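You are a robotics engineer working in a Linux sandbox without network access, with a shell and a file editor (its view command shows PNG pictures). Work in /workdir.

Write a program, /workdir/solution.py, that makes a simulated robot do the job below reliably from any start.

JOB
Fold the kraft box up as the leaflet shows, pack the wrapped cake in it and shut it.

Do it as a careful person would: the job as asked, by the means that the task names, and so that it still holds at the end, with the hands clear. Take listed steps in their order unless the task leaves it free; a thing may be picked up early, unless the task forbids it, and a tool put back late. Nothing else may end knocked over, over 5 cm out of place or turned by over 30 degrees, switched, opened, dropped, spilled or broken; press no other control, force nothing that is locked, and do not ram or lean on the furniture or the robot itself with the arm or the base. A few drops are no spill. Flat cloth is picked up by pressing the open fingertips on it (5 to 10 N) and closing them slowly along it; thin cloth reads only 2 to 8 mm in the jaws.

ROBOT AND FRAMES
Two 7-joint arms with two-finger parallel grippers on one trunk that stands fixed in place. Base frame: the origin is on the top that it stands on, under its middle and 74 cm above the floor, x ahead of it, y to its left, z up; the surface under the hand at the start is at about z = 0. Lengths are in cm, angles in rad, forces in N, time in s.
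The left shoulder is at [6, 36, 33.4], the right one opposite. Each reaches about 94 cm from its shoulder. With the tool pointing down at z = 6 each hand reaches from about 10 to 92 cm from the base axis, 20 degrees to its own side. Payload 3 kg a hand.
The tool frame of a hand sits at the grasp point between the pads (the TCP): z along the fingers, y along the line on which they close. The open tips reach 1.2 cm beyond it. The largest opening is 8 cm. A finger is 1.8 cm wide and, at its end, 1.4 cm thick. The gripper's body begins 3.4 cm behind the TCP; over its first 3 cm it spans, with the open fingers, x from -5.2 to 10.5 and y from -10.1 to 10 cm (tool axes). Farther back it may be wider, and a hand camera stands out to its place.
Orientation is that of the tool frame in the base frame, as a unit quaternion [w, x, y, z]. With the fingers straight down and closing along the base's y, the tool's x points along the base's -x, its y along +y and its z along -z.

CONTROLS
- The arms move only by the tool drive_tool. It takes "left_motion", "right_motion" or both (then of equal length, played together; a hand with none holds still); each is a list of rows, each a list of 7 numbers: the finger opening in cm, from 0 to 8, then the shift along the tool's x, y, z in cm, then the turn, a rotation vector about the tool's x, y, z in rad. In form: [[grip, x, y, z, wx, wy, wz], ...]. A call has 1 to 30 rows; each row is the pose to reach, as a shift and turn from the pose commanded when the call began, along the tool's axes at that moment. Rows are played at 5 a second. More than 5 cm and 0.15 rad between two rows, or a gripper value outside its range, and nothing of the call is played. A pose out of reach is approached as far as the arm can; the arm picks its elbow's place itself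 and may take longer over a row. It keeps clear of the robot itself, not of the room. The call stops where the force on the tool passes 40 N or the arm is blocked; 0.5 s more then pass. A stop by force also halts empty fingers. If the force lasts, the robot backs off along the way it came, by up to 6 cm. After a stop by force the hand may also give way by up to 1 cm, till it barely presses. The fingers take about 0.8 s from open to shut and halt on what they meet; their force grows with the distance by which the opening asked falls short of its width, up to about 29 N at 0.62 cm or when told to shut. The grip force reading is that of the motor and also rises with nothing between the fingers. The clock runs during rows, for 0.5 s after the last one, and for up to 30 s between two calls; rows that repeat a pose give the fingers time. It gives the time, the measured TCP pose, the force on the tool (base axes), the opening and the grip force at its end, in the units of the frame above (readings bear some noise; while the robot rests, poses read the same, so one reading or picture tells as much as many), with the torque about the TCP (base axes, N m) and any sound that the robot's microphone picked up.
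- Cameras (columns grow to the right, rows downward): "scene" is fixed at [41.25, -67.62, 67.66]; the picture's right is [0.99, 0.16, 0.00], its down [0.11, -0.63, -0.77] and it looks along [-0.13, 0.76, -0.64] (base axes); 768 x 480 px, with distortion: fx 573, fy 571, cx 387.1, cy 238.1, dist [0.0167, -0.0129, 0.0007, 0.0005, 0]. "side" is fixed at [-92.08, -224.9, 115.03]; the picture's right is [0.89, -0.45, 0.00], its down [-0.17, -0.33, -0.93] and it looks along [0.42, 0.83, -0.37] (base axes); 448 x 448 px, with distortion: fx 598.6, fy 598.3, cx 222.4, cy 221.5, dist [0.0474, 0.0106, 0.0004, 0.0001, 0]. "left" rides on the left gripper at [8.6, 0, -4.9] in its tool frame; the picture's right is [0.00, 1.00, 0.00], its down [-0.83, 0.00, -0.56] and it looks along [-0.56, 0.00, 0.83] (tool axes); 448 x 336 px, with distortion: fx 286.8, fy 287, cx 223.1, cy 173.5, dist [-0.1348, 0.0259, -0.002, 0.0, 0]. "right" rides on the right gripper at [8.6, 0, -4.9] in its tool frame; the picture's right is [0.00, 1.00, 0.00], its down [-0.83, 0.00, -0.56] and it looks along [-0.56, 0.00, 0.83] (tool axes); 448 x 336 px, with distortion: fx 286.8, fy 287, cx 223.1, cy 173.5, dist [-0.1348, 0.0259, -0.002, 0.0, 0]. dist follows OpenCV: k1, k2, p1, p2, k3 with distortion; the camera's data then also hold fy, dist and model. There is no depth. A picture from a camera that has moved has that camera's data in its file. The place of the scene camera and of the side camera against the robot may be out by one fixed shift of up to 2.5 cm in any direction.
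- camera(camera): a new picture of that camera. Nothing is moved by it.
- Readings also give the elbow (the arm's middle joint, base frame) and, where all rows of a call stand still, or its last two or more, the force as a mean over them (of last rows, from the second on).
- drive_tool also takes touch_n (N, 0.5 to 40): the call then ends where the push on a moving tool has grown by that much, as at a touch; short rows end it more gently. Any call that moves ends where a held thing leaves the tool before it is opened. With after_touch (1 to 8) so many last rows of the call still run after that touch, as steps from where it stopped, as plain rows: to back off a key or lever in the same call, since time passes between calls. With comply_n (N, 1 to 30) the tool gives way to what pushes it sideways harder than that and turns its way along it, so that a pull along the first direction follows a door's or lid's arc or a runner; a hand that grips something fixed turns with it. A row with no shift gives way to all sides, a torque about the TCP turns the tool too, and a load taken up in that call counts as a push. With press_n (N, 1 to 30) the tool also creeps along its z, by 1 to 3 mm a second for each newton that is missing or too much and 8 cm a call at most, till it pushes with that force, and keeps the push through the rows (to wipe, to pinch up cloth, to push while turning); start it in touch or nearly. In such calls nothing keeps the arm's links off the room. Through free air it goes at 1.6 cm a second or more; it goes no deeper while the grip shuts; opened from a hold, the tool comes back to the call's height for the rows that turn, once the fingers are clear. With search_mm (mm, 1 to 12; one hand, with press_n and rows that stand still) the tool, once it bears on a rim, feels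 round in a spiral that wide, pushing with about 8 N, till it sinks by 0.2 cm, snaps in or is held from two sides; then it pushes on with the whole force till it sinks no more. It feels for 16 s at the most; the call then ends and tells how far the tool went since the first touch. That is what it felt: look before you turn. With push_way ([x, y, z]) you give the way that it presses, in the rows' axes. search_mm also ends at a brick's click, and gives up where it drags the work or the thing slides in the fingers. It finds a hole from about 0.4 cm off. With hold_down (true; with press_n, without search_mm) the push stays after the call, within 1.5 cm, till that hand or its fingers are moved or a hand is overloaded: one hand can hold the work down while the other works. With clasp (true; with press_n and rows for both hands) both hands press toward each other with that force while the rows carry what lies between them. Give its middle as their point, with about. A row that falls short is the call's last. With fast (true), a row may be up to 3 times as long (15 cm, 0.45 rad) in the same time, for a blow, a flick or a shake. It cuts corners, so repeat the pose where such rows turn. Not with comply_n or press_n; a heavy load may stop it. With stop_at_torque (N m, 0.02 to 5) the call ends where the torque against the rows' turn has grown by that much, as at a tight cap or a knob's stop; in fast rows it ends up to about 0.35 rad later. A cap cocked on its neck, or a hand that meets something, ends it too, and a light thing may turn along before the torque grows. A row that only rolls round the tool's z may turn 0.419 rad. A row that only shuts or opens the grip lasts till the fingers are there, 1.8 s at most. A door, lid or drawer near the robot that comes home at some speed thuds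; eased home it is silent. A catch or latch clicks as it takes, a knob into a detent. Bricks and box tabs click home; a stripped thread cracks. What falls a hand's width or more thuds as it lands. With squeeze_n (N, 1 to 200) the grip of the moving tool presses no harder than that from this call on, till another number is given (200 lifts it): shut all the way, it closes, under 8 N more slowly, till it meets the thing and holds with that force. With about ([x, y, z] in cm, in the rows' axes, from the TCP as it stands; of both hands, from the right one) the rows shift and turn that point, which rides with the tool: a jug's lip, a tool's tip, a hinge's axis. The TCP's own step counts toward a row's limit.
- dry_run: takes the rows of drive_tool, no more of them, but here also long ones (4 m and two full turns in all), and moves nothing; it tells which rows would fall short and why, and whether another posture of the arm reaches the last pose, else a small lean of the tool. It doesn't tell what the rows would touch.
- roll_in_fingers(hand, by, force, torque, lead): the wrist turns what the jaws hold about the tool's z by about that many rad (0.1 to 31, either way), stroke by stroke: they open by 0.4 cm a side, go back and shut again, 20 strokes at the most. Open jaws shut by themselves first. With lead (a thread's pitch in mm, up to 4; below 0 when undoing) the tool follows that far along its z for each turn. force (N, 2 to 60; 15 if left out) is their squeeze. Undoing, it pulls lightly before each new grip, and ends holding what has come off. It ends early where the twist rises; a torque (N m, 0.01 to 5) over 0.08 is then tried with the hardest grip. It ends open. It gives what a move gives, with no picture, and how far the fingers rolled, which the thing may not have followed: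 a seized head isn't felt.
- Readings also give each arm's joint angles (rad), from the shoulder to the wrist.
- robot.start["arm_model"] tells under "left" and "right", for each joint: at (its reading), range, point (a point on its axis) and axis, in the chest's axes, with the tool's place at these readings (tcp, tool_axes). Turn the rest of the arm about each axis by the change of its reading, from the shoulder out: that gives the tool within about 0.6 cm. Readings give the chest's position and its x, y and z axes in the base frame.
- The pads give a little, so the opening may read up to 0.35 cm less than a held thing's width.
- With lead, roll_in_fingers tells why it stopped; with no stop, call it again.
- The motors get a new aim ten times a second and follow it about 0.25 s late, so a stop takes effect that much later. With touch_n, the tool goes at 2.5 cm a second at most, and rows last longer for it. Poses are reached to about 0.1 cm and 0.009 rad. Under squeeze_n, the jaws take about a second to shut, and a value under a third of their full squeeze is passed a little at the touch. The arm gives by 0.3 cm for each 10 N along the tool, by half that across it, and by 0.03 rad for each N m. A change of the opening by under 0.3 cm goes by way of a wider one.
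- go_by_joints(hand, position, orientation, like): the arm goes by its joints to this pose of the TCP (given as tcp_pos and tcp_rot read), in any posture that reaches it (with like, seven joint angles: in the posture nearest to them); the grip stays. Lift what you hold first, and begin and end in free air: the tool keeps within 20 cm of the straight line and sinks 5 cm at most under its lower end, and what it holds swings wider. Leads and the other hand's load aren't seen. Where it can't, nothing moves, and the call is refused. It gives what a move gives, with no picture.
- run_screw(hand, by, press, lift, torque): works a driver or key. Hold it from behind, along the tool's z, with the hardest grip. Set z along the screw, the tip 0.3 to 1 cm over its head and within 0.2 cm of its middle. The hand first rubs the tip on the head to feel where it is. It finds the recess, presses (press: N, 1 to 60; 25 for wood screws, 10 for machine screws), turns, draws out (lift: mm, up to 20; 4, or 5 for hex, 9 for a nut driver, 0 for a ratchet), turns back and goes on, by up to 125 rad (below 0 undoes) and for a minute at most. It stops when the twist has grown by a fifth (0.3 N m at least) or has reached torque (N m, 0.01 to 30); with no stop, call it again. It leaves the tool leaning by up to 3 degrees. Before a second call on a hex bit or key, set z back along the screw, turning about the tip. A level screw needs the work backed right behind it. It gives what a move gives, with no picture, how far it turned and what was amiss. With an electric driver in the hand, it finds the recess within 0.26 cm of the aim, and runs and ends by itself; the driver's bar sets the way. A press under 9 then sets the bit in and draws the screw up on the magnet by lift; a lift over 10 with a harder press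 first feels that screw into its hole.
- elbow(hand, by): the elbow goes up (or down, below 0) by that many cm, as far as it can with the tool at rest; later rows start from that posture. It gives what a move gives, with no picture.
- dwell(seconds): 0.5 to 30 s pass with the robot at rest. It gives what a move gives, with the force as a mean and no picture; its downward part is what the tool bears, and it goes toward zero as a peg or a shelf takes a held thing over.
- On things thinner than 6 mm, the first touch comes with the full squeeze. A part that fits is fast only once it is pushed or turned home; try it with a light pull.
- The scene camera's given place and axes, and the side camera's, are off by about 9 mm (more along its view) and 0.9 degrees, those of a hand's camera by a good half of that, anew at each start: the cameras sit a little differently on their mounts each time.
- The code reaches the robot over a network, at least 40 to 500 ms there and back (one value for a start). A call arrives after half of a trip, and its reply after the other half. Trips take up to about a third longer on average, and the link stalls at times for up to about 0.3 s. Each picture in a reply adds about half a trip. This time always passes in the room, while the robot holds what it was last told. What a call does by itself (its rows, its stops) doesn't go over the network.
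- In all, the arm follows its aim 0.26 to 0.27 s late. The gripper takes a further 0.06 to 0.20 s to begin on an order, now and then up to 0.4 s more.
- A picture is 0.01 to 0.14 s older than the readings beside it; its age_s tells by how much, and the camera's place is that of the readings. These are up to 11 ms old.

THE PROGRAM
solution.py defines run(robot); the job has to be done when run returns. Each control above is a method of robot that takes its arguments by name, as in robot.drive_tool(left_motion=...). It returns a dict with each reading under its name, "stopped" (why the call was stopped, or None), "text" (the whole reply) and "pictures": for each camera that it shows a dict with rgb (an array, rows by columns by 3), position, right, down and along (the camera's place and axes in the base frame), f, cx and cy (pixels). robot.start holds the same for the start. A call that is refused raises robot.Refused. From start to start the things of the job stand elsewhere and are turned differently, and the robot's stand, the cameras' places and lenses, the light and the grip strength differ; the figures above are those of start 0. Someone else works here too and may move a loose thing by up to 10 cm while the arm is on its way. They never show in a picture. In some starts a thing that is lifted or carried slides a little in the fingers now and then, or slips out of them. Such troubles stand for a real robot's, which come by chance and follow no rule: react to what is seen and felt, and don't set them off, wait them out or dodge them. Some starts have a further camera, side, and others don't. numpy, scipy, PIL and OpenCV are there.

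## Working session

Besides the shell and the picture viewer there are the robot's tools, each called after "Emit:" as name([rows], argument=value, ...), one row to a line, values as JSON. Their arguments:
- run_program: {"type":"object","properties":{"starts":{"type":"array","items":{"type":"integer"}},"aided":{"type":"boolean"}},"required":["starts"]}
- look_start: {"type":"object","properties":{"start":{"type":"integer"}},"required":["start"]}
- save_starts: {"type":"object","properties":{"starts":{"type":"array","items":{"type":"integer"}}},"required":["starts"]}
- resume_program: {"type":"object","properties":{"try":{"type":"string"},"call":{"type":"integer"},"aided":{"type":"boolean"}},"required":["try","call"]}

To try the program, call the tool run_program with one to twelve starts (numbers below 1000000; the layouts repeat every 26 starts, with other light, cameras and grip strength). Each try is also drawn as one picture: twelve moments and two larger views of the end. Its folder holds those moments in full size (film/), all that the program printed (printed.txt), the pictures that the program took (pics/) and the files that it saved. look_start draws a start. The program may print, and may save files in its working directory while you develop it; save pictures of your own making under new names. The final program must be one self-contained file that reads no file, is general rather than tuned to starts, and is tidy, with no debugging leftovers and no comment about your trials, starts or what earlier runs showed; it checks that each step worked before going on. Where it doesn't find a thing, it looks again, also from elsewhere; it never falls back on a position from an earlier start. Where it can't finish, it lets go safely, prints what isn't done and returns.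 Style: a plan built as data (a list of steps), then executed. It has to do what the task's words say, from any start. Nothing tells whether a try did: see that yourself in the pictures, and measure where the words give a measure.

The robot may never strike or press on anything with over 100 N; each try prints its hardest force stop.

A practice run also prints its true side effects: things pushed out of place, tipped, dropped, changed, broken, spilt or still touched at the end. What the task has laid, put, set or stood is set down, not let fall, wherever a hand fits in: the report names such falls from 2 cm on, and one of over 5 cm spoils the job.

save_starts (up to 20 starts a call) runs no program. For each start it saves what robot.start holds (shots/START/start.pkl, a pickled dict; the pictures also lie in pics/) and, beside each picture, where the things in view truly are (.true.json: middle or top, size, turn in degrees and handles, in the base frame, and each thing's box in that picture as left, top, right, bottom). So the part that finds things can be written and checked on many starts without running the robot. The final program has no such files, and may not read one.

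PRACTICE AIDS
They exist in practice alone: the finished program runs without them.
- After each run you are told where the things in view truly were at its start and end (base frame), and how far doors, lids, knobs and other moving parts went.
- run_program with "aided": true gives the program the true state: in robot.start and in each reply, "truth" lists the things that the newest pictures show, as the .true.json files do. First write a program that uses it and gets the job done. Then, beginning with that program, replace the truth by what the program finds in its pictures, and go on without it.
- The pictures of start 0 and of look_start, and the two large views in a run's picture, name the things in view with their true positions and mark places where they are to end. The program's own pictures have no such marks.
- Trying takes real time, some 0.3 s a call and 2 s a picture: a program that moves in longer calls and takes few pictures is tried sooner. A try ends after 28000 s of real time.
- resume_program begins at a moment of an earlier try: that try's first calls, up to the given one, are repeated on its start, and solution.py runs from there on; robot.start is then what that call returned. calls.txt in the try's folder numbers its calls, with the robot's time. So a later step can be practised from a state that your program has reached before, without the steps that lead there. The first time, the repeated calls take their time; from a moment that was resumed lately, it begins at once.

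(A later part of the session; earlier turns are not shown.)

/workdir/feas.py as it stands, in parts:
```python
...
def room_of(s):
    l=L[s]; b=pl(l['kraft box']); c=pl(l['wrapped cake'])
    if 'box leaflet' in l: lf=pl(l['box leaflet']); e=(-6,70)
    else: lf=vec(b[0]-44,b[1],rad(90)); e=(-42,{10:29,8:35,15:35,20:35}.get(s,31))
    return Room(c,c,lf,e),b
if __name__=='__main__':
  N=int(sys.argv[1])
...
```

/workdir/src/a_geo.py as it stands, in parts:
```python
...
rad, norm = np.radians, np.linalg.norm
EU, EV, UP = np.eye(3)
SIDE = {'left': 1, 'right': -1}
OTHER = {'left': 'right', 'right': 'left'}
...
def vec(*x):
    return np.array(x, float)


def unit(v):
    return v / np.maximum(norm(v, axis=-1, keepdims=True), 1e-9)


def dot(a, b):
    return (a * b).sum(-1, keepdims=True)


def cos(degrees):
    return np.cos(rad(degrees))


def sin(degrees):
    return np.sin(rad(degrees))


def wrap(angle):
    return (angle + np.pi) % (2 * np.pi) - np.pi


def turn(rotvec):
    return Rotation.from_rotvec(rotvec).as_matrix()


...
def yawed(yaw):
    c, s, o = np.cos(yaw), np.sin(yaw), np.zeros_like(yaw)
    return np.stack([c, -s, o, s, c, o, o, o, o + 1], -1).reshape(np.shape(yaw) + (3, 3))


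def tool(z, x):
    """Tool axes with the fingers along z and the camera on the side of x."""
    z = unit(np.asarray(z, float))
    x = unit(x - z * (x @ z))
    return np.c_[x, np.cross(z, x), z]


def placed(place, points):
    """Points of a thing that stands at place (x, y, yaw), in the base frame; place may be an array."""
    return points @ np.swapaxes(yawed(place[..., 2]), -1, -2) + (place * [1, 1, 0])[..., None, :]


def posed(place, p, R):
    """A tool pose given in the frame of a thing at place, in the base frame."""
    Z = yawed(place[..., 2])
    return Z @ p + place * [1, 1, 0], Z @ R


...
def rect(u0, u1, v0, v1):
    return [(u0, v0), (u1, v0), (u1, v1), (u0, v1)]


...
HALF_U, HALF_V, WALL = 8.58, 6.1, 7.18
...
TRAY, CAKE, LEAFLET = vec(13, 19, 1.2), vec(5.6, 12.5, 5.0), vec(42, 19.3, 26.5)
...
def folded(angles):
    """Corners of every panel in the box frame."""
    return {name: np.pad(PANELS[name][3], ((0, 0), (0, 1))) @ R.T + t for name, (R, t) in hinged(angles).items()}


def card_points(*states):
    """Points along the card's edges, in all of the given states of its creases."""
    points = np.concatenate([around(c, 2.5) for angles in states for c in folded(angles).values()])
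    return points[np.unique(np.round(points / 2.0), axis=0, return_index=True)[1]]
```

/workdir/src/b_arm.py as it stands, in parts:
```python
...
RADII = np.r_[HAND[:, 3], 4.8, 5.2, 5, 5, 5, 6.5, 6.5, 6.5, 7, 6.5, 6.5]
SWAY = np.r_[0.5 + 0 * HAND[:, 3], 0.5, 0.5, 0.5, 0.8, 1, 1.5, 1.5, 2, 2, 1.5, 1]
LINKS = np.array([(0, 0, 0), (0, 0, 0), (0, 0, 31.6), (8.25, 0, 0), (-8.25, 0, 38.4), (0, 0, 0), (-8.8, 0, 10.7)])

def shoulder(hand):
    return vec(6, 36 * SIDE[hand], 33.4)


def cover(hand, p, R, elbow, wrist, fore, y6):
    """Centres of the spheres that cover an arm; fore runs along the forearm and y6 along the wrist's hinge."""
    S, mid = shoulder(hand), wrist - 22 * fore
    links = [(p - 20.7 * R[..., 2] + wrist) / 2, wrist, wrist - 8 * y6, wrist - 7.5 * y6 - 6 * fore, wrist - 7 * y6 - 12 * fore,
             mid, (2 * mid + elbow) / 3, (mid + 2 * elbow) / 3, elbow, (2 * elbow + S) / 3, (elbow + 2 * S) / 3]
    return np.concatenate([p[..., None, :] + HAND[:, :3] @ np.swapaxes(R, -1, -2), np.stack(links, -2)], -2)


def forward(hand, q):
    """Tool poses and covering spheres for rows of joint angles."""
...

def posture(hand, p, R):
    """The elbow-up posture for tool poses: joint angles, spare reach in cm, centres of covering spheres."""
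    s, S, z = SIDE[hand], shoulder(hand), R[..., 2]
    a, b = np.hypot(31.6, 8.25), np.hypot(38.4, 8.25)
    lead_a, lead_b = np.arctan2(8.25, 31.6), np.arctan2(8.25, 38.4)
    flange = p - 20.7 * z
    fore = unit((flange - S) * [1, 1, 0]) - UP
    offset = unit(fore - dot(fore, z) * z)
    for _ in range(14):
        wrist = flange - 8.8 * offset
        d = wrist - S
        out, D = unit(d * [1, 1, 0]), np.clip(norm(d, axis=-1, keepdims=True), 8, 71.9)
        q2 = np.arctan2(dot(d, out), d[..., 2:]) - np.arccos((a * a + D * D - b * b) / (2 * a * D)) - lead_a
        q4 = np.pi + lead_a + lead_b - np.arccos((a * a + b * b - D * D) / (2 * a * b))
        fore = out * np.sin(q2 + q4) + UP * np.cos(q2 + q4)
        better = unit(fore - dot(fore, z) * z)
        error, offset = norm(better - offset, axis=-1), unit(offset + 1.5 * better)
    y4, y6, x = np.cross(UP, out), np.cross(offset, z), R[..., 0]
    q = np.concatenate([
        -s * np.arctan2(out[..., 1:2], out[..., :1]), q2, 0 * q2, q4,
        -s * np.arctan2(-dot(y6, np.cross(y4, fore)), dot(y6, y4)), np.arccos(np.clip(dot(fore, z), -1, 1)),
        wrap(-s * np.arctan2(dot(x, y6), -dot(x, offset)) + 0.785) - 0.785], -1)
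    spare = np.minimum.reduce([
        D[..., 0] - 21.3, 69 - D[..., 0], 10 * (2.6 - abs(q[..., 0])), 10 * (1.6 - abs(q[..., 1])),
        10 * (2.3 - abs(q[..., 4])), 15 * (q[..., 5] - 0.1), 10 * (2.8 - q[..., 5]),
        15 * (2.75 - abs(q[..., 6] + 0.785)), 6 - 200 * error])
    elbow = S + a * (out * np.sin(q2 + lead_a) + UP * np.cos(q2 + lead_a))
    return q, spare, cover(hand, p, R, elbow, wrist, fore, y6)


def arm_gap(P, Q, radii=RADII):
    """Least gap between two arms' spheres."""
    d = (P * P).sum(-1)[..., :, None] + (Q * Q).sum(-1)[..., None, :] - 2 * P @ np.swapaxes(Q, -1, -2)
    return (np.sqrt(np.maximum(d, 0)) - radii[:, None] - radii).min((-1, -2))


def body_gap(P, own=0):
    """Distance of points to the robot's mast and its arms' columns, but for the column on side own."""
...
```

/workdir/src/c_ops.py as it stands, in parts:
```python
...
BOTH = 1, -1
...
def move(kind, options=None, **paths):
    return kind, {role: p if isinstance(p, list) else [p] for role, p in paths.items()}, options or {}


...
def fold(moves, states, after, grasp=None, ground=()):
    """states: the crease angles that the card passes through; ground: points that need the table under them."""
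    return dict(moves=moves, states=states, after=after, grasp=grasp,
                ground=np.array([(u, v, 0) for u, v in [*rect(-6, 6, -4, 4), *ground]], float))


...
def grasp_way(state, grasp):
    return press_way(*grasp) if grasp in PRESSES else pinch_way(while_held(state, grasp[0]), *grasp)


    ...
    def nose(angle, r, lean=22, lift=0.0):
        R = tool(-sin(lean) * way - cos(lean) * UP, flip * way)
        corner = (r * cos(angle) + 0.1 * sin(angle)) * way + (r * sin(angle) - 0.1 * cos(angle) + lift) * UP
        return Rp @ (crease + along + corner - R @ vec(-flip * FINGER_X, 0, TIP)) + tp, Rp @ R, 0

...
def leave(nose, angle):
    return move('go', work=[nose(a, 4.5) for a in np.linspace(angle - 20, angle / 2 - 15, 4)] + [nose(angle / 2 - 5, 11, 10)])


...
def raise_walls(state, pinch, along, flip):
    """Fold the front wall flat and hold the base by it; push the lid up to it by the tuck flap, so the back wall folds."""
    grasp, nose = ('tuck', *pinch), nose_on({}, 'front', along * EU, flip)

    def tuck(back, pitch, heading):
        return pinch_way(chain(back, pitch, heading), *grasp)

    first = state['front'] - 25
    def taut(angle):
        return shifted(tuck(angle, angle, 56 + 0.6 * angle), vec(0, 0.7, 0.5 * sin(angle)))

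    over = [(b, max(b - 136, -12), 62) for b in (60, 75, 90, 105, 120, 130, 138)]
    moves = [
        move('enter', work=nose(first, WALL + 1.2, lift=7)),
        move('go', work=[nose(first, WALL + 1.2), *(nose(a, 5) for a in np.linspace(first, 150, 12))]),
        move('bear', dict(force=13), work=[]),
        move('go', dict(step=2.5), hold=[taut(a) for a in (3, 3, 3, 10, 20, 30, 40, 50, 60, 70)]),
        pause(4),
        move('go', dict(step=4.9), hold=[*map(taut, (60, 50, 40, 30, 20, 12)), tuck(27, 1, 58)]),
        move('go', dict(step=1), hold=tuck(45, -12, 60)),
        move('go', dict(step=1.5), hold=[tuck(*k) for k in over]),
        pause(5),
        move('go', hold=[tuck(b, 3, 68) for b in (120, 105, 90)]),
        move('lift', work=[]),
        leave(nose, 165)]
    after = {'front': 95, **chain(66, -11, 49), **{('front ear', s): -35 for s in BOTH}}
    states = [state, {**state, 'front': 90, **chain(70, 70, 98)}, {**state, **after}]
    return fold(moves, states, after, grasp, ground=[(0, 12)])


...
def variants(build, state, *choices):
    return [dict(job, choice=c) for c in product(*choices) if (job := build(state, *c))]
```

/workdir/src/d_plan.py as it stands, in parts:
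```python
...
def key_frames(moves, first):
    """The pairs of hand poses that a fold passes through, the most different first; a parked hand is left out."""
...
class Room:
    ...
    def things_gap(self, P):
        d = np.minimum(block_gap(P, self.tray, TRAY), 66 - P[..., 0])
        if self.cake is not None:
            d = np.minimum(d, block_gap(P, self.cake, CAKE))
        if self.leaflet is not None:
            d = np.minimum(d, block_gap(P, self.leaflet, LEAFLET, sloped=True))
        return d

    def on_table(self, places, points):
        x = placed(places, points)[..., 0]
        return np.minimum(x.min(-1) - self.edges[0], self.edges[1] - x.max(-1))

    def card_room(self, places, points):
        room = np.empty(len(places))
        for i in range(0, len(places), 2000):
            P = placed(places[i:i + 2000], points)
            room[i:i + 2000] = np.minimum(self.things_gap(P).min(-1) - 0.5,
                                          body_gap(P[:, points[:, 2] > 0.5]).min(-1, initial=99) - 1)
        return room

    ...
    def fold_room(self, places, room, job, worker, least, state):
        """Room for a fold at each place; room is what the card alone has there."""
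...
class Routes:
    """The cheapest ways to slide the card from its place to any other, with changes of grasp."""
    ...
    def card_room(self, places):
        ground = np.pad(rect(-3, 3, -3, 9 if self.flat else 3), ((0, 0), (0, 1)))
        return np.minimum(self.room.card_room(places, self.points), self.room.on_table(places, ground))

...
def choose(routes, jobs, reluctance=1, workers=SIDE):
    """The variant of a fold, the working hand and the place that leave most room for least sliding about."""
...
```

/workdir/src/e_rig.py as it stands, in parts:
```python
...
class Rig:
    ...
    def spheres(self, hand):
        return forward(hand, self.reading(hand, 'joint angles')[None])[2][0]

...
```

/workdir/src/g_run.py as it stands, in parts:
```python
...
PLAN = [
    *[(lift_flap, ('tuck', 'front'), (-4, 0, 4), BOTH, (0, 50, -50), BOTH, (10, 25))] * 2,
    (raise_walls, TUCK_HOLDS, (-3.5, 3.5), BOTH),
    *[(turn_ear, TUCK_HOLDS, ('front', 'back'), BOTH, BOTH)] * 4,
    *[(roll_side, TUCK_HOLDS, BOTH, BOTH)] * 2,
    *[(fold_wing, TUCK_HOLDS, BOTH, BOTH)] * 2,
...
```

```bash
cd /workdir && cp -r src src_old8
python3 - <<'E'
s=open('src/b_arm.py').read()
a=s.index("def posture("); b=s.index("def arm_gap(")
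s=s[:a]+'''def spun(v, axis, angle):
    along = dot(v, axis) * axis
    return along + np.cos(angle) * (v - along) + np.sin(angle) * np.cross(axis, v)


def spare_reach(q):
    """How far joint angles are from the ends of their ranges, roughly in cm at the tool."""
    return np.minimum((q - LOWEST) * LEVER, (HIGHEST - q) * LEVER).min(-1)


def posture(hand, p, R, twist=0):
    """The elbow-up posture for tool poses, with the wrist swung by twist about the tool: joint angles, spare reach, spheres."""
    s, S, x, z = SIDE[hand], shoulder(hand), R[..., 0], R[..., 2]
    a, b = np.hypot(31.6, 8.25), np.hypot(38.4, 8.25)
    lead_a, lead_b = np.arctan2(8.25, 31.6), np.arctan2(8.25, 38.4)
    flange = p - 20.7 * z
    offset = ahead = unit(np.cross(z, np.cross(UP, flange - S)))
    aside = np.cross(ahead, z)
    for last in (False, False, False, True):
        offset = spun(offset, z, twist) if last else offset
        wrist = flange - 8.8 * offset
        d = wrist - S
        out, D = unit(d * [1, 1, 0]), np.clip(norm(d, axis=-1, keepdims=True), 8, 71.5)
        q2 = np.arctan2(dot(d, out), d[..., 2:]) - np.arccos((a * a + D * D - b * b) / (2 * a * D)) - lead_a
        q4 = np.pi + lead_a + lead_b - np.arccos((a * a + b * b - D * D) / (2 * a * b))
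        fore = out * np.sin(q2 + q4) + UP * np.cos(q2 + q4)
        if not last:
            u, v = dot(fore, ahead), dot(fore, aside)
            offset = unit(v * aside + ahead * (u + (0.3 - np.minimum(u, 0)) * np.maximum(1 - (v / 0.4) ** 2, 0)))
    line, y6 = unit(d), np.cross(offset, z)
    level = dot(fore, line) * dot(line, y6)
    u, v = dot(fore, y6) - level, dot(np.cross(line, fore), y6)
    share = -level / np.maximum(np.hypot(u, v), 1e-9)
    swing = np.arctan2(v, u) - np.copysign(np.arccos(np.clip(share, -1, 1)), v)
    fore, y4, upper, bent = (spun(w, line, swing) for w in (
        fore, np.cross(UP, out), *(out * np.sin(k) + UP * np.cos(k) for k in (q2, q2 + lead_a))))
    y2 = unit(np.cross(UP, upper + 1e-6 * out))
    y2 = y2 * np.copysign(1, dot(y2, y4))
    q = np.concatenate([
        s * np.arctan2(y2[..., :1], y2[..., 1:2]), np.arctan2(dot(upper, np.cross(y2, UP)), upper[..., 2:]),
        -s * np.arctan2(dot(y4, np.cross(upper, y2)), dot(y4, y2)), q4,
        -s * np.arctan2(dot(y6, np.cross(fore, y4)), dot(y6, y4)), np.arctan2(dot(fore, offset), dot(fore, z)),
        wrap(-s * np.arctan2(dot(x, y6), -dot(x, offset)) + 0.785) - 0.785], -1)
    spare = np.minimum.reduce([spare_reach(q), 10 * (1 - abs(swing[..., 0])), 20 * (0.97 - abs(share[..., 0]))])
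    return q, spare, cover(hand, p, R, S + a * bent, wrist, fore, y6)


'''+s[b:]
s=s.replace("LINKS = np.array","""LOWEST, HIGHEST = vec(-2.8, -1.65, -2.8, 0.75, -2.75, -0.5, -3.54), vec(2.8, 1.65, 2.8, 3, 2.75, 3, 1.97)
LEVER = vec(10, 10, 10, 30, 10, 15, 15)
LINKS = np.array""")
open('src/b_arm.py','w').write(s)
E
cat > q7.py <<'E'
from feas import *
rng=np.random.default_rng(0); N=20000
a=rng.uniform(0,6.28,N); R=turn(rad(rng.uniform(0,45,N))[:,None]*np.c_[np.cos(a),np.sin(a),0*a])@yawed(rng.uniform(-3.14,3.14,N))@tool(-UP,-EU)
p=np.c_[rng.uniform(0,50,N),rng.uniform(-40,40,N),rng.uniform(2,18,N)]
old={}; exec(open('src_old8/a_geo.py').read()+open('src_old8/b_arm.py').read(),old)
for h in SIDE:
  for tw in (0,1.5):
    t=time.time(); q,sp,S=posture(h,p,R,tw); t=time.time()-t; g=sp>0; P,RR,S2=forward(h,q[g])
    t2=time.time(); o=old['posture'](h,p,R)[1]; t2=time.time()-t2
    print(h,tw,g.mean(),(o>0).mean(),((o>0)&~g).mean(),abs(P-p[g]).max(),abs(RR-R[g]).max(),abs(S2-S[g]).max(),t,t2)
E
python3 q7.py
cat > q5.py <<'E'
from feas import *
for s in range(26):
    room,place=room_of(s); cake=room.cake; room.cake=None; room.tray=vec(999,0,0); out=[]
    for hand in SIDE:
      for lean in (0,10):
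        best=(-99,)
        for along,flip,sg in product((0,1,-1),BOTH,BOTH if lean else (1,)):
            R=tool(-UP,flip*EV)@turn(rad(sg*lean)*EV); p,R=posed(cake,vec(0,along,4.55),R)
            tw=np.linspace(-3.1,3.1,63)[:,None]; r=99
            for up in (0,5):
                q,sp,S=posture(hand,p+up*UP+0*tw,R+0*tw[...,None],tw)
                own=S[:,:22]-shoulder(hand); own=(np.hypot(np.hypot(own[...,0],own[...,1]),np.maximum(own[...,2],0))-9-RADII[:22]).min(-1)
                r=np.minimum.reduce([r+0*sp,sp,own,(np.minimum(body_gap(S,SIDE[hand]),room.things_gap(S))-RADII)[:,:-2].min(-1)])
            i=r.argmax()
            if r[i]-0.2*abs(along)>best[0]: best=(r[i]-0.2*abs(along),hand[0],along,tw[i,0],q[i])
        out.append('%5.1f %s %2d tw%4.1f'%best[:4])
    print('%2d'%s,'d=%.0f'%np.hypot(cake[0]-6,abs(cake[1])-36),' | '.join(out))
E
python3 q5.py
```

```text
left 0 0.6025 0.59685 0.04925 4.77403510430463e-05 9.952244738598015e-07 5.271927629024731e-05 0.07324767112731934 0.10720133781433105
left 1.5 0.08295 0.59685 0.54995 4.6290788784375536e-05 9.786202393169408e-07 4.96394617996998e-05 0.0631568431854248 0.09473299980163574
right 0 0.5947 0.59045 0.05105 4.7290300923208406e-05 9.949904762676653e-07 5.345409950763269e-05 0.05150103569030762 0.07515692710876465
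right 1.5 0.08245 0.59045 0.54465 4.4142153058146505e-05 9.779542225613058e-07 4.5813644828029965e-05 0.05275082588195801 0.07188272476196289
 0 d=19  -0.3 l  1 tw 0.1 |   1.2 l  1 tw-0.1 |   0.5 r  1 tw-2.5 |   1.2 r  1 tw 2.6
 1 d=24 -11.3 l  0 tw-3.0 |  -9.2 l -1 tw 0.4 |   1.8 r  0 tw 2.4 |   2.7 r  0 tw-2.6
 2 d=19  -0.5 l -1 tw-2.6 |  -0.1 l -1 tw 2.3 |  -0.6 r -1 tw-0.6 |  -0.1 r -1 tw-0.8
 3 d=22   3.3 l  1 tw 0.3 |   5.0 l  1 tw 0.4 |   2.0 r  0 tw 2.3 |   2.2 r  1 tw 2.5
 4 d=18  -1.7 l -1 tw 1.7 |  -1.2 l -1 tw 2.2 |  -1.8 r -1 tw-0.3 |  -1.2 r -1 tw-0.5
 5 d=25   1.5 l  0 tw-2.4 |   1.6 l  0 tw-2.7 |  -5.6 r  0 tw-0.3 |  -3.2 r  0 tw-0.3
 6 d=27   1.3 l  0 tw-2.5 |   4.1 l  1 tw-2.2 |  -7.6 r  1 tw-0.3 |  -5.8 r  1 tw-0.3
 7 d=23   1.9 l  0 tw 2.3 |   2.7 l  1 tw 2.4 |   4.0 r  1 tw-0.6 |   7.4 r  1 tw-0.4
 8 d=33   4.5 l -1 tw-0.7 |   5.9 l -1 tw-0.5 |  -9.4 r  0 tw-0.4 |  -7.1 r  1 tw-0.4
 9 d=18  -0.8 l  1 tw 0.2 |   2.6 l  1 tw 0.5 |   2.3 r  1 tw 2.2 |   0.8 r  0 tw-2.6
10 d=17  -2.7 l  1 tw-2.7 |  -2.2 l  1 tw-2.2 |  -2.7 r  1 tw-0.7 |  -2.2 r  1 tw-0.9
11 d=19   2.3 l  0 tw 2.2 |   0.7 l  0 tw 2.6 |  -0.1 r  1 tw-0.7 |   3.3 r  1 tw-0.7
12 d=26   1.3 l  0 tw-2.5 |   3.4 l  0 tw-2.5 |  -5.0 r  1 tw-0.2 |  -3.2 r  1 tw-0.2
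13 d=27  -8.6 l  1 tw 0.3 |  -6.2 l  1 tw 0.3 |   1.3 r  0 tw 2.5 |   4.1 r -1 tw-2.2
14 d=20   1.5 l -1 tw-0.3 |   5.0 l -1 tw 0.0 |   2.3 r  0 tw-2.3 |   0.9 r -1 tw 2.6
15 d=33   4.4 l  0 tw-0.8 |   5.6 l -1 tw-0.5 |  -5.6 r  0 tw-0.3 |  -3.0 r  0 tw-0.3
16 d=16  -3.4 l  1 tw 0.2 |  -2.9 l  1 tw-0.1 |  -3.4 r  1 tw-3.0 |  -2.9 r  1 tw-2.8
17 d=20   2.3 l  0 tw-2.3 |   1.8 l  1 tw 2.6 |   1.5 r  1 tw-0.6 |   4.3 r  1 tw-0.7
18 d=22   2.1 l  0 tw 0.5 |   2.0 l  0 tw 0.2 |   2.1 r  0 tw-2.3 |   2.0 r  0 tw 2.6
19 d=20   2.3 l  0 tw 2.2 |   1.5 l -1 tw 2.6 |   0.9 r -1 tw-0.6 |   4.0 r -1 tw-0.7
20 d=27   1.4 l  0 tw 2.5 |   3.1 l  0 tw 2.5 |  -7.2 r -1 tw-0.3 |  -5.9 r -1 tw-0.3
21 d=16  -2.7 l -1 tw-0.3 |  -0.1 l -1 tw 0.2 |  -0.8 r -1 tw-2.6 |   0.1 r -1 tw-2.6
22 d=24   1.7 l  0 tw 2.4 |   3.2 l  0 tw-2.5 |  -5.6 r  0 tw-0.3 |  -3.6 r  0 tw-0.3
23 d=17  -0.7 l -1 tw 1.9 |   0.1 l -1 tw-2.1 |  -1.7 r -1 tw-0.7 |   0.1 r -1 tw-0.1
24 d=19   0.0 l  0 tw 0.6 |  -0.0 l  1 tw 0.8 |   0.9 r -1 tw-2.2 |   0.3 r  0 tw-2.3
25 d=29   2.5 l -1 tw 0.8 |   3.8 l  1 tw 2.1 |  -7.5 r  0 tw-0.3 |  -6.6 r  0 tw-0.3
```

```bash
cd /workdir && sed -i 's/vec(2.8, 1.65, 2.8, 3, 2.75, 3, 1.97)/vec(2.8, 1.65, 2.8, 3.03, 2.75, 3, 1.97)/' src/b_arm.py && export OMP_NUM_THREADS=1 OPENBLAS_NUM_THREADS=1 && (python3 feas.py 3 $(seq 0 12) > f1.txt & python3 feas.py 3 $(seq 13 25) > f2.txt; wait); cat f1.txt f2.txt | cut -c1-170
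```

```text
== 0 [13.4 13. ] -93.0
lift_flap  right [  1.  13. -93.] spare 2.0 ('tuck', 4, 1, 50, -1, 25) [('r0', 19, 270, 10)] 0+3s
lift_flap  right [ 23.  23. -23.] spare 1.2 ('front', 4, 1, -50, 1, 25) [('lt', -1, 25, -1, 22)] 1+6s
raise_walls right [ 25.  23. -33.] spare 1.0 ((1, 25, -1), -3.5, 1) [('lt', 1, 25, -1, 4)] 1+3s
== 1 [ 18.3 -20.4] -99.0
lift_flap  right [  2. -16. -99.] spare 1.9 ('tuck', -4, 1, 0, 1, 10) [('l0', 19, 270, 12)] 0+2s
lift_flap  left  [  24.  -22. -169.] spare 1.6 ('front', -4, 1, 50, 1, 25) [('rt', -1, 25, -1, 22)] 2+5s
raise_walls left  [  24.  -18. -149.] spare 0.5 ((-1, 25, -1), -3.5, 1) [('rt', -1, 25, -1, 6)] 1+2s
== 2 [ 11.3 -17.8] 115.0
lift_flap  right [ 19. -14. 115.] spare 1.6 ('front', 0, 1, -50, 1, 10) [('l0', 0, 0, 7)] 0+3s
lift_flap  right [  17.  -22. -155.] spare 0.8 ('tuck', -4, 1, 0, 1, 25) [('lf', 0, 0, -1, 19)] 1+3s
raise_walls left  [  23.  -16. -145.] spare 0.5 ((-1, 25, -1), -3.5, 1) [('rt', -1, 25, -1, 7)] 1+3s
== 3 [13.9  5.8] -97.0
lift_flap  right [  4.   8. -97.] spare 2.3 ('tuck', 4, 1, 50, -1, 25) [('r0', 19, 270, 8)] 0+2s
lift_flap  right [ 22.  24. -27.] spare 1.0 ('front', 4, 1, -50, 1, 25) [('lt', -1, 25, -1, 22)] 1+4s
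raise_walls right [ 24.  20. -37.] spare 0.7 ((1, 25, -1), -3.5, -1) [('lt', 1, 25, -1, 5)] 1+2s
== 4 [ 13.6 -17.1] 62.0
lift_flap  right [ 20. -15.  62.] spare 2.6 ('front', 4, 1, 50, -1, 25) [('l0', 0, 0, 6)] 0+2s
lift_flap  right [  20.  -17. -158.] spare 0.8 ('tuck', -4, 1, 0, 1, 25) [('lf', 0, 0, 1, 28)] 1+2s
raise_walls left  [  24.  -17. -148.] spare 0.2 ((-1, 25, -1), -3.5, 1) [('rt', -1, 25, -1, 5)] 1+2s
== 5 [13.3 17. ] 72.0
lift_flap  right [19.  3. 72.] spare 2.1 ('front', 4, 1, 50, -1, 25) [('r0', 0, 270, 12)] 0+2s
lift_flap  right [  13.   11. -148.] spare 1.6 ('tuck', -4, 1, 0, 1, 10) [('rf', 0, 0, -1, 28)] 1+5s
raise_walls left  [  23.  -17. -148.] spare 0.4 ((-1, 25, -1), -3.5, 1) [('rt', -1, 25, -1, 26)] 2+4s
== 6 [ 9.5 19.4] 60.0
lift_flap  right [18. -3. 60.] spare 2.1 ('front', 4, 1, 0, 1, 10) [('r0', -9.5, 90, 17)] 0+3s
lift_flap  left  [ 20.  23. -20.] spare 1.8 ('tuck', 4, 1, 50, 1, 25) [('rf', 1, 30, 1, 29)] 1+5s
raise_walls right [ 24.  15. -30.] spare 0.3 ((1, 25, -1), 3.5, 1) [('lt', 1, 25, -1, 8)] 2+4s
== 7 [ 10.7 -17.4] 100.0
lift_flap  right [ 19. -19. 100.] spare 2.8 ('front', 4, 1, -50, -1, 25) [('l0', 0, 0, 7)] 0+2s
lift_flap  right [  19.  -21. -160.] spare 0.8 ('tuck', -4, 1, 0, 1, 25) [('lf', 0, 0, -1, 20)] 1+2s
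raise_walls left  [  23.  -17. -140.] spare 0.6 ((-1, 25, -1), -3.5, 1) [('rt', -1, 25, -1, 7)] 1+2s
== 8 [18.6 23.5] 94.0
lift_flap  right [21. 16. 94.] spare 2.5 ('front', -4, 1, 50, -1, 25) [('r0', 0, 270, 7)] 0+2s
lift_flap  left  [ 25.  16. -16.] spare 2.6 ('tuck', 4, 1, 0, 1, 25) [('rf', 0, 0, -1, 22)] 1+3s
raise_walls right [27.  4.  4.] spare 2.0 ((1, 25, -1), 3.5, 1) [('lt', 1, 25, -1, 10)] 2+3s
== 9 [18.1  8.8] -59.0
lift_flap  left  [ 18.   9. -59.] spare 2.3 ('tuck', -4, 1, 50, 1, 25) [] 0+2s
lift_flap  right [26. 21. -9.] spare 1.8 ('front', 4, 1, -50, 1, 25) [('lt', 0, 0, -1, 15)] 1+5s
raise_walls right [ 26.  19. -29.] spare 1.7 ((1, 25, -1), -3.5, 1) [('lt', 1, 25, -1, 5)] 1+2s
== 10 [  9.9 -14.8] 87.0
lift_flap  right [ 18. -17.  87.] spare 1.6 ('front', 4, 1, 50, -1, 10) [('l0', 0, 0, 7)] 0+3s
lift_flap  right [  20.  -21. -163.] spare 0.6 ('tuck', -4, 1, 0, 1, 25) [('lf', 0, 0, 1, 22)] 1+3s
raise_walls left  [  22.  -17. -143.] spare -0.1 ((-1, 25, -1), -3.5, 1) [('rt', -1, 25, -1, 6)] 1+2s
== 11 [  8.7 -18.4] 98.0
lift_flap  right [ 17. -18.  98.] spare 2.4 ('front', 4, 1, -50, -1, 25) [('l0', 0, 0, 7)] 0+2s
lift_flap  right [  21.  -20. -162.] spare 1.4 ('tuck', -4, 1, 0, 1, 25) [('lf', 0, 0, -1, 20)] 1+2s
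raise_walls left  [  23.  -14. -142.] spare 0.6 ((-1, 25, -1), -3.5, 1) [('rt', -1, 25, -1, 7)] 1+2s
== 12 [12.6 15. ] 104.0
lift_flap  right [ 19.  15. 104.] spare 2.4 ('front', -4, 1, 50, -1, 25) [('r0', 0, 270, 6)] 0+2s
lift_flap  right [  13.   11. -146.] spare 2.1 ('tuck', -4, 1, 0, 1, 10) [('rf', 0, 0, -1, 26)] 1+3s
raise_walls left  [  23.  -15. -146.] spare 0.6 ((-1, 25, -1), -3.5, 1) [('rt', -1, 25, -1, 30)] 2+3s
== 13 [ 13.1 -14.9] -96.0
lift_flap  right [  3.  -1. -96.] spare 2.3 ('tuck', -4, 1, 50, -1, 25) [('r0', 19, 270, 13)] 0+3s
lift_flap  right [ 31.  17. -56.] spare 2.1 ('front', 4, 1, 0, 1, 25) [('lt', -1, 25, -1, 25)] 2+7s
raise_walls right [ 37.  29. -46.] spare 2.3 ((-1, 25, 1), -3.5, 1) [('lt', -1, 25, 1, 11)] 2+3s
== 14 [10.5 17.8] -57.0
lift_flap  left  [  6.  14. -57.] spare 0.7 ('tuck', 4, -1, 50, 1, 25) [('r0', 19, 90, 5)] 0+3s
lift_flap  right [ 18.  20. -27.] spare -0.4 ('front', 4, 1, -50, 1, 25) [('lt', 1, 25, -1, 13)] 1+3s
raise_walls NONE 891
== 15 [20.3 26.8] 88.0
lift_flap  right [22. 15. 88.] spare 2.5 ('front', -4, 1, 50, -1, 25) [('r0', 0, 270, 10)] 0+3s
lift_flap  left  [ 22.  15. -22.] spare 2.1 ('tuck', 4, 1, 0, 1, 25) [('rf', 1, 30, 1, 22)] 2+3s
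raise_walls right [ 26.  17. -22.] spare 1.5 ((1, 25, -1), -3.5, 1) [('lt', 1, 25, -1, 4)] 2+4s
== 16 [12.8 15.9] -79.0
lift_flap  right [  1.   8. -79.] spare 1.7 ('tuck', 0, 1, 50, -1, 25) [('r0', 19, 270, 11)] 0+3s
lift_flap  right [25. -0. 11.] spare 0.9 ('front', 4, 1, 0, 1, 10) [('rt', 1, 25, -1, 26)] 1+4s
raise_walls right [25.  4.  1.] spare 0.7 ((1, 25, -1), 3.5, 1) [('rt', 1, 25, -1, 4), ('lt', 1, 25, -1, 6)] 1+2s
== 17 [  7.9 -18.2] 51.0
lift_flap  right [ 22. -16.  51.] spare 2.0 ('front', 4, 1, 0, 1, 10) [('l0', 0, 90, 11)] 0+3s
lift_flap  right [  20.  -18. -159.] spare 1.0 ('tuck', -4, 1, 0, 1, 25) [('lf', 0, 0, 1, 29)] 1+3s
raise_walls left  [  22.  -16. -139.] spare 0.5 ((-1, 25, -1), -3.5, 1) [('rt', -1, 25, -1, 6)] 1+2s
== 18 [13.2 18. ] -74.0
lift_flap  right [  1.   4. -74.] spare 1.7 ('tuck', -4, 1, 50, -1, 25) [('r0', 19, 270, 14)] 0+3s
lift_flap  right [ 21.  22. -34.] spare 0.9 ('front', 4, 1, -50, 1, 25) [('lt', 1, 25, -1, 21)] 1+4s
raise_walls NONE 2315
== 19 [ 12.6 -16.9] 56.0
lift_flap  right [ 21. -15.  56.] spare 2.6 ('front', 4, 1, 0, 1, 10) [('l0', 0, 90, 7)] 0+2s
lift_flap  right [  23.  -15. -164.] spare 0.6 ('tuck', -4, 1, 0, 1, 10) [('lf', 0, 0, 1, 28)] 1+3s
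raise_walls left  [  23.  -15. -144.] spare 0.7 ((-1, 25, -1), -3.5, 1) [('rt', -1, 25, -1, 5)] 1+2s
== 20 [19.  20.9] 101.0
lift_flap  left  [ 23.  21. 101.] spare 2.7 ('front', -4, 1, 50, 1, 25) [('r0', 0, 270, 4)] 0+2s
lift_flap  left  [25. 21. -9.] spare 2.1 ('tuck', 4, 1, 0, 1, 25) [('rf', 0, 0, -1, 23)] 1+3s
raise_walls right [27.  3.  1.] spare 1.9 ((1, 25, -1), 3.5, 1) [('lt', 1, 25, -1, 14)] 2+3s
== 21 [16.6 16.6] -82.0
lift_flap  right [  1.  13. -82.] spare 1.8 ('tuck', 4, 1, 50, -1, 25) [('r0', 19, 90, 12)] 0+2s
lift_flap  right [ 25.  23. -32.] spare 1.3 ('front', 4, 1, -50, 1, 25) [('lt', 1, 25, -1, 21)] 1+4s
raise_walls right [ 23.  21. -42.] spare 0.4 ((1, 25, -1), -3.5, -1) [('lt', 1, 25, -1, 4)] 1+2s
== 22 [10.7 18.4] 100.0
lift_flap  right [ 19.  16. 100.] spare 2.4 ('front', -4, 1, 50, -1, 25) [('r0', 0, 180, 7)] 0+2s
lift_flap  right [  15.   10. -150.] spare 1.3 ('tuck', -4, 1, 0, 1, 10) [('rf', 0, 0, -1, 26)] 1+4s
raise_walls left  [  23.  -16. -140.] spare 0.6 ((-1, 25, -1), -3.5, 1) [('rt', -1, 25, -1, 25)] 1+3s
== 23 [ 12.8 -19. ] 109.0
lift_flap  right [ 21. -17. 109.] spare 1.6 ('front', 4, 1, -50, 1, 10) [('l0', 0, 0, 7)] 0+2s
lift_flap  right [  21.  -19. -161.] spare 1.0 ('tuck', -4, 1, 0, 1, 25) [('lf', 0, 0, -1, 18)] 1+3s
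raise_walls left  [  23.  -17. -141.] spare 0.6 ((-1, 25, -1), -3.5, 1) [('rt', -1, 25, -1, 6)] 1+2s
== 24 [ 2.2 19.7] -118.0
lift_flap  right [   2.   20. -118.] spare -0.4 ('tuck', 4, -1, 50, -1, 25) [] 0+2s
lift_flap  right [14. 18. 92.] spare -0.1 ('front', -4, -1, 50, -1, 25) [('rt', 0, 0, 1, 13), ('lt', 1, 25, -1, 33), ('lt', -1, 25, -1, 11)] 1+2s
raise_walls NONE 444
== 25 [14.1 18.3] 113.0
lift_flap  right [ 18.  12. 113.] spare 1.6 ('front', -4, 1, 50, -1, 10) [('r0', 0, 180, 6)] 0+3s
lift_flap  left  [ 20.  24. -17.] spare 2.2 ('tuck', 4, 1, 50, 1, 25) [('rf', 0, 0, -1, 31)] 1+4s
raise_walls right [24.  0.  3.] spare 0.3 ((1, 25, -1), 3.5, 1) [('lt', 1, 25, -1, 19)] 1+3s
```

```bash
cd /workdir && cat > diag.py <<'E'
from feas import *
import matplotlib; matplotlib.use('Agg')
E
python3 -c "import matplotlib" 2>&1; cat > diag.py <<'E'
from feas import *
def why(room,place,job,worker,state):
    hands={'work':worker,'hold':OTHER[worker]}; P=place[None]; out={}
    def put(k,v): out[k]=min(out.get(k,99),round(float(v),1))
    pts=card_points(*job['states']); X=placed(P,pts)
    put('card/things',room.things_gap(X).min()-0.5); put('card/body',body_gap(X[:,pts[:,2]>0.5]).min(initial=99)-1); put('table',room.on_table(P,job['ground'])[0])
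    for fr in key_frames(job['moves'],{'hold':grasp_way(state,job['grasp'])} if job['grasp'] else {}):
        S=dict(room.parked)
        for r,w in fr.items():
            h=hands[r]; q,sp,s=posture(h,*posed(place,*w[:2])); S[h]=s
            m=np.minimum((q-LOWEST)*LEVER,(HIGHEST-q)*LEVER)
            put(r+(' q%d'%(m.argmin()+1) if m.min()<sp+1e-6 else ' swing'),sp)
            b=(body_gap(s,SIDE[h])-RADII)[:-2]; put(r+' body%d'%b.argmin(),b.min()); put(r+' things',(room.things_gap(s)-RADII).min())
        put('arms',arm_gap(S['left'],S['right'],RADII+SWAY))
    return {k:v for k,v in sorted(out.items(),key=lambda x:x[1]) if v<min(out.values())+1.2}
def draw(room,place,state,name,extra=()):
    im=np.full((700,900,3),255,np.uint8); px=lambda P:np.c_[450-5*np.atleast_2d(P)[:,1],420-5*np.atleast_2d(P)[:,0]].astype(np.int32)
    for s in (1,-1): cv2.circle(im,tuple(map(int,px(vec(6,36*s))[0])),46,(0,0,0))
    cv2.circle(im,(450,420),27,(0,0,0))
    for e in room.edges: cv2.line(im,(0,420-5*e),(900,420-5*e),(150,150,150))
    for pl_,sz,c in ((room.tray,TRAY,(0,150,0)),(room.leaflet,LEAFLET,(200,0,0))):
        cv2.polylines(im,[px(placed(pl_,np.pad(rect(-sz[0]/2,sz[0]/2,-sz[1]/2,sz[1]/2),((0,0),(0,1)))))],True,c)
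    for p,c in ((place,(0,100,200)),*extra):
        for k in folded(state).values(): cv2.polylines(im,[px(placed(p,k))],True,c)
    return im
if __name__=='__main__':
  ims=[]
  for s in map(int,sys.argv[1:]):
    room,place=room_of(s); state={'front':59,'tuck':63}
    G=np.stack(np.meshgrid(np.arange(-4,41,2.),np.arange(-31,31,2.),rad(np.arange(0,360,10)),indexing='ij'),-1).reshape(-1,3)
    jobs=variants(raise_walls,state,*PLAN[2][1:]); card=room.card_room(G,card_points(*jobs[0]['states'])); res=[]
    for job,w in product(jobs,SIDE):
        sp=room.fold_room(G,card,job,w,-1,state); i=sp.argmax(); res.append((sp[i],G[i],job,w))
    res.sort(key=lambda r:-r[0]); print('==',s)
    for sp,p,job,w in res[:4]: print('  %.1f'%sp,(p*[1,1,57.3]).round(),w,job['choice'],why(room,p,job,w,state))
    ims.append(draw(room,place,state,s,[(res[0][1],(0,0,255))])[100:600,100:800])
  while len(ims)%2: ims.append(0*ims[0])
  cv2.imwrite('pics/diag.png',np.vstack([np.hstack(ims[i:i+2]) for i in range(0,len(ims),2)]))
E
python3 diag.py 14 18 24 10
```

```text
Traceback (most recent call last):
  File "<string>", line 1, in <module>
    import matplotlib
ModuleNotFoundError: No module named 'matplotlib'
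== 14
  3.7 [ 38. -31. 200.] left ((0, 0, 1), -3.5, 1) {'card/things': 3.7}
  3.7 [ 36. -31. 210.] left ((0, 0, 1), -3.5, -1) {'work things': 3.7, 'arms': 4.0, 'card/body': 4.4, 'hold things': 4.5, 'card/things': 4.7}
  3.0 [ 38. -31. 200.] left ((0, 0, 1), 3.5, 1) {'work things': 3.0, 'card/things': 3.7}
  3.0 [ 38. -31. 200.] left ((0, 0, 1), 3.5, -1) {'work things': 3.0, 'card/things': 3.7, 'work q7': 3.9, 'arms': 4.0}
== 18
  -0.0 [ 22.  15. 330.] right ((1, 25, -1), 3.5, 1) {'card/body': -0.0, 'card/things': 0.1, 'work q6': 0.4}
  -0.0 [ 22.  15. 330.] right ((1, 25, -1), 3.5, -1) {'card/body': -0.0, 'card/things': 0.1, 'work q6': 0.4}
  -0.6 [ 22.  21. 320.] right ((1, 25, -1), -3.5, -1) {'card/body': -0.6, 'card/things': -0.4, 'work body2': 0.5}
  -0.7 [32.  9. 70.] right ((-1, 25, -1), -3.5, -1) {'hold body19': -0.7, 'work things': -0.5, 'card/things': 0.4, 'card/body': 0.4}
== 24
  4.7 [ 36. -29. 200.] left ((0, 0, 1), 3.5, 1) {'hold q4': 4.7, 'work things': 4.8, 'card/things': 5.7, 'work q6': 5.7, 'work body22': 5.7}
  4.0 [ 36. -29. 200.] left ((0, 0, 1), 3.5, -1) {'arms': 4.0, 'work q7': 4.5, 'hold q4': 4.7, 'work things': 4.8}
  3.8 [ 34. -31. 190.] left ((-1, 25, -1), 3.5, 1) {'card/things': 3.8, 'work things': 4.9}
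  2.9 [ 34. -29. 210.] left ((0, 0, 1), -3.5, 1) {'work things': 2.9, 'card/body': 3.4, 'card/things': 3.5}
== 10
  -0.2 [ 20. -19. 230.] left ((-1, 25, -1), 3.5, -1) {'table': -0.2, 'card/body': -0.1, 'work body10': 0.2, 'hold things': 0.7}
  -0.2 [ 22. -15. 210.] left ((-1, 25, -1), -3.5, 1) {'table': -0.2, 'card/body': -0.0, 'work q6': 0.4}
  -0.2 [ 22. -15. 210.] left ((-1, 25, -1), -3.5, -1) {'table': -0.2, 'card/body': -0.0, 'work q6': 0.4}
  -0.7 [ 22. -13. 220.] left ((0, 0, 1), -3.5, 1) {'table': -0.7, 'hold q4': -0.4, 'work body3': -0.1, 'work q6': 0.0}
```

View /workdir/pics/diag.png

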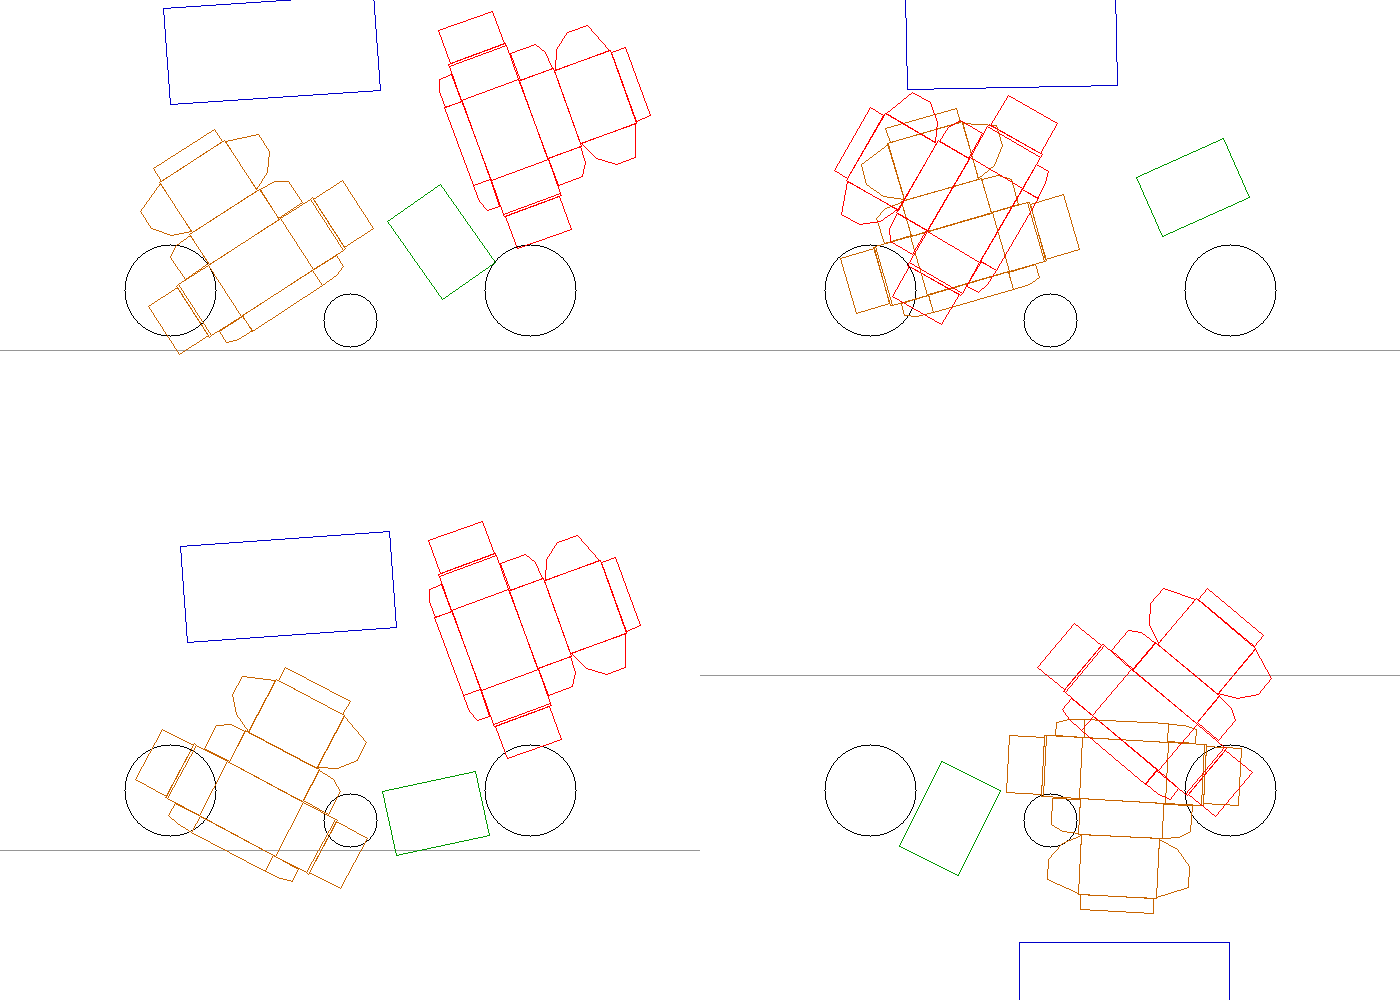

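```bash
cd /workdir && python3 - <<'E'
s=open('src/c_ops.py').read()
s=s.replace("""    first = state['front'] - 25
    def taut""","""    def taut""")
s=s.replace("""        move('enter', work=nose(first, WALL + 1.2, lift=7)),
        move('go', work=[nose(first, WALL + 1.2), *(nose(a, 5) for a in np.linspace(first, 150, 12))]),
""","""        move('enter', work=nose(30, WALL + 0.8, 3, 7)),
        move('go', work=[nose(30, WALL + 0.8, 3), *(nose(a, 5, max(3, (a - 84) / 3)) for a in np.linspace(60, 150, 10))]),
""")
s=s.replace("""        leave(nose, 165)]
    after""","""        move('go', work=[nose(a, 4.5, (a - 80) / 3) for a in (145, 120, 95, 80)] + [nose(85, 11, 0)])]
    after""")
s=s.replace("return fold(moves, states, after, grasp, ground=[(0, 12)])","return fold(moves, states, after, grasp, ground=[(0, 6)])")
open('src/c_ops.py','w').write(s)
s=open('src/d_plan.py').read()
s=s.replace("""            room[i:i + 2000] = np.minimum(self.things_gap(P).min(-1) - 0.5,
                                          body_gap(P[:, points[:, 2] > 0.5]).min(-1, initial=99) - 1)
        return room""","""            room[i:i + 2000] = np.minimum(self.things_gap(P).min(-1), body_gap(P[:, points[:, 2] > 0.5]).min(-1, initial=99) + 0.5)
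        return 0.6 + 0.8 * room""")
open('src/d_plan.py','w').write(s)
s=open('diag.py').read()
s=s.replace("put('card/things',room.things_gap(X).min()-0.5); put('card/body',body_gap(X[:,pts[:,2]>0.5]).min(initial=99)-1)","put('card/things',0.6+0.8*room.things_gap(X).min()); put('card/body',1+0.8*body_gap(X[:,pts[:,2]>0.5]).min(initial=99))")
open('diag.py','w').write(s)
open('chain.py','w').write('''from diag import *
N=int(sys.argv[1])
for s in map(int,sys.argv[2:]):
    room,place=room_of(s); state={}; held=None; print('==',s,place[:2],np.degrees(place[2]).round())
    for b,*ch in PLAN[:N]:
        t=time.time(); r=Routes(room,place,state,held); jobs=variants(b,state,*ch); name=b.__name__
        try: job,w,legs,place,spare=choose(r,jobs)
        except Failed: print(name,'NONE',np.isfinite(r.cost[0]).sum()); job=jobs[0]; state={**state,**job['after']}; held=None; continue
        if spare<1.3: print('%-10s %-5s %s spare %.1f'%(name,w,np.r_[place[:2],np.degrees(wrap(place[2]))].round(),spare),job['choice'],[(g[0][0]+str(g[1][0])[0],len(p)) for g,p in legs],why(room,place,job,w,state),flush=True)
        state={**state,**job['after']}; held=(OTHER[w],job['grasp']) if job['grasp'] else None
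''')
E
export OMP_NUM_THREADS=1 OPENBLAS_NUM_THREADS=1 && (python3 chain.py 3 $(seq 0 12) > f1.txt & python3 chain.py 3 $(seq 13 25) > f2.txt; wait); cat f1.txt f2.txt | cut -c1-230 | sed 's/^== \([0-9]*\).*/#\1/' | tr '\n' '~' | sed 's/~#/ #/g; s/~/\n/g'
```

```text
#0 #1 #2
lift_flap  right [  17.  -22. -155.] spare 0.8 ('tuck', -4, 1, 0, 1, 25) [('lf', 19)] {'hold body3': 0.8, 'work q4': 1.2, 'table': 1.8} #3 #4
lift_flap  left  [ 22. -19.  -8.] spare 1.3 ('tuck', 4, 1, 0, 1, 10) [('rf', 20)] {'card/body': 1.3, 'work q4': 1.6, 'arms': 1.7, 'work q6': 2.2} #5 #6 #7
lift_flap  right [  19.  -21. -160.] spare 0.8 ('tuck', -4, 1, 0, 1, 25) [('lf', 20)] {'work q4': 0.8, 'hold body22': 0.8, 'hold body3': 1.3} #8 #9 #10
lift_flap  left  [ 12. -11. -33.] spare 0.9 ('tuck', 4, 1, 0, 1, 10) [('lf', 33)] {'work swing': 0.9, 'arms': 1.5, 'table': 1.7} #11 #12 #13 #14
lift_flap  left  [ 16.  30. -57.] spare 0.8 ('tuck', 0, 1, 50, 1, 25) [('r0', 13)] {'card/things': 0.8, 'work things': 0.9}
lift_flap  right [ 20.  22. -27.] spare 0.4 ('front', 4, 1, -50, 1, 25) [('lt', 12)] {'card/things': 0.4, 'work q6': 0.6, 'hold q4': 0.8}
raise_walls right [ 20.   8. -17.] spare 0.9 ((1, 25, -1), 3.5, 1) [('lt', 11)] {'card/body': 0.9, 'work q6': 1.0, 'work q4': 1.0, 'card/things': 1.1} #15 #16 #17
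lift_flap  right [  20.  -18. -159.] spare 1.0 ('tuck', -4, 1, 0, 1, 25) [('lf', 29)] {'table': 1.0, 'work q4': 1.0} #18
lift_flap  right [ 21.  22. -34.] spare 1.1 ('front', 4, 1, -50, 1, 25) [('lt', 25)] {'work q6': 1.1, 'arms': 1.8, 'work body15': 2.1, 'hold q4': 2.2} #19
lift_flap  right [  23.  -15. -164.] spare 0.6 ('tuck', -4, 1, 0, 1, 10) [('lf', 28)] {'table': 0.6, 'work q4': 0.7, 'hold body22': 1.7} #20 #21 #22 #23
lift_flap  right [  21.  -19. -161.] spare 1.0 ('tuck', -4, 1, 0, 1, 25) [('lf', 18)] {'table': 1.0, 'work q4': 1.3} #24
lift_flap  right [   2.   20. -118.] spare -0.4 ('tuck', 4, -1, 50, -1, 25) [] {'arms': -0.4, 'hold body16': 0.5}
lift_flap  right [16. 16. 82.] spare -0.1 ('front', -4, -1, 50, -1, 25) [('rt', 13), ('lt', 33), ('lt', 13)] {'arms': -0.1, 'hold q4': 0.1, 'hold body16': 0.7, 'work things': 1.0}
raise_walls NONE 791 #25
```

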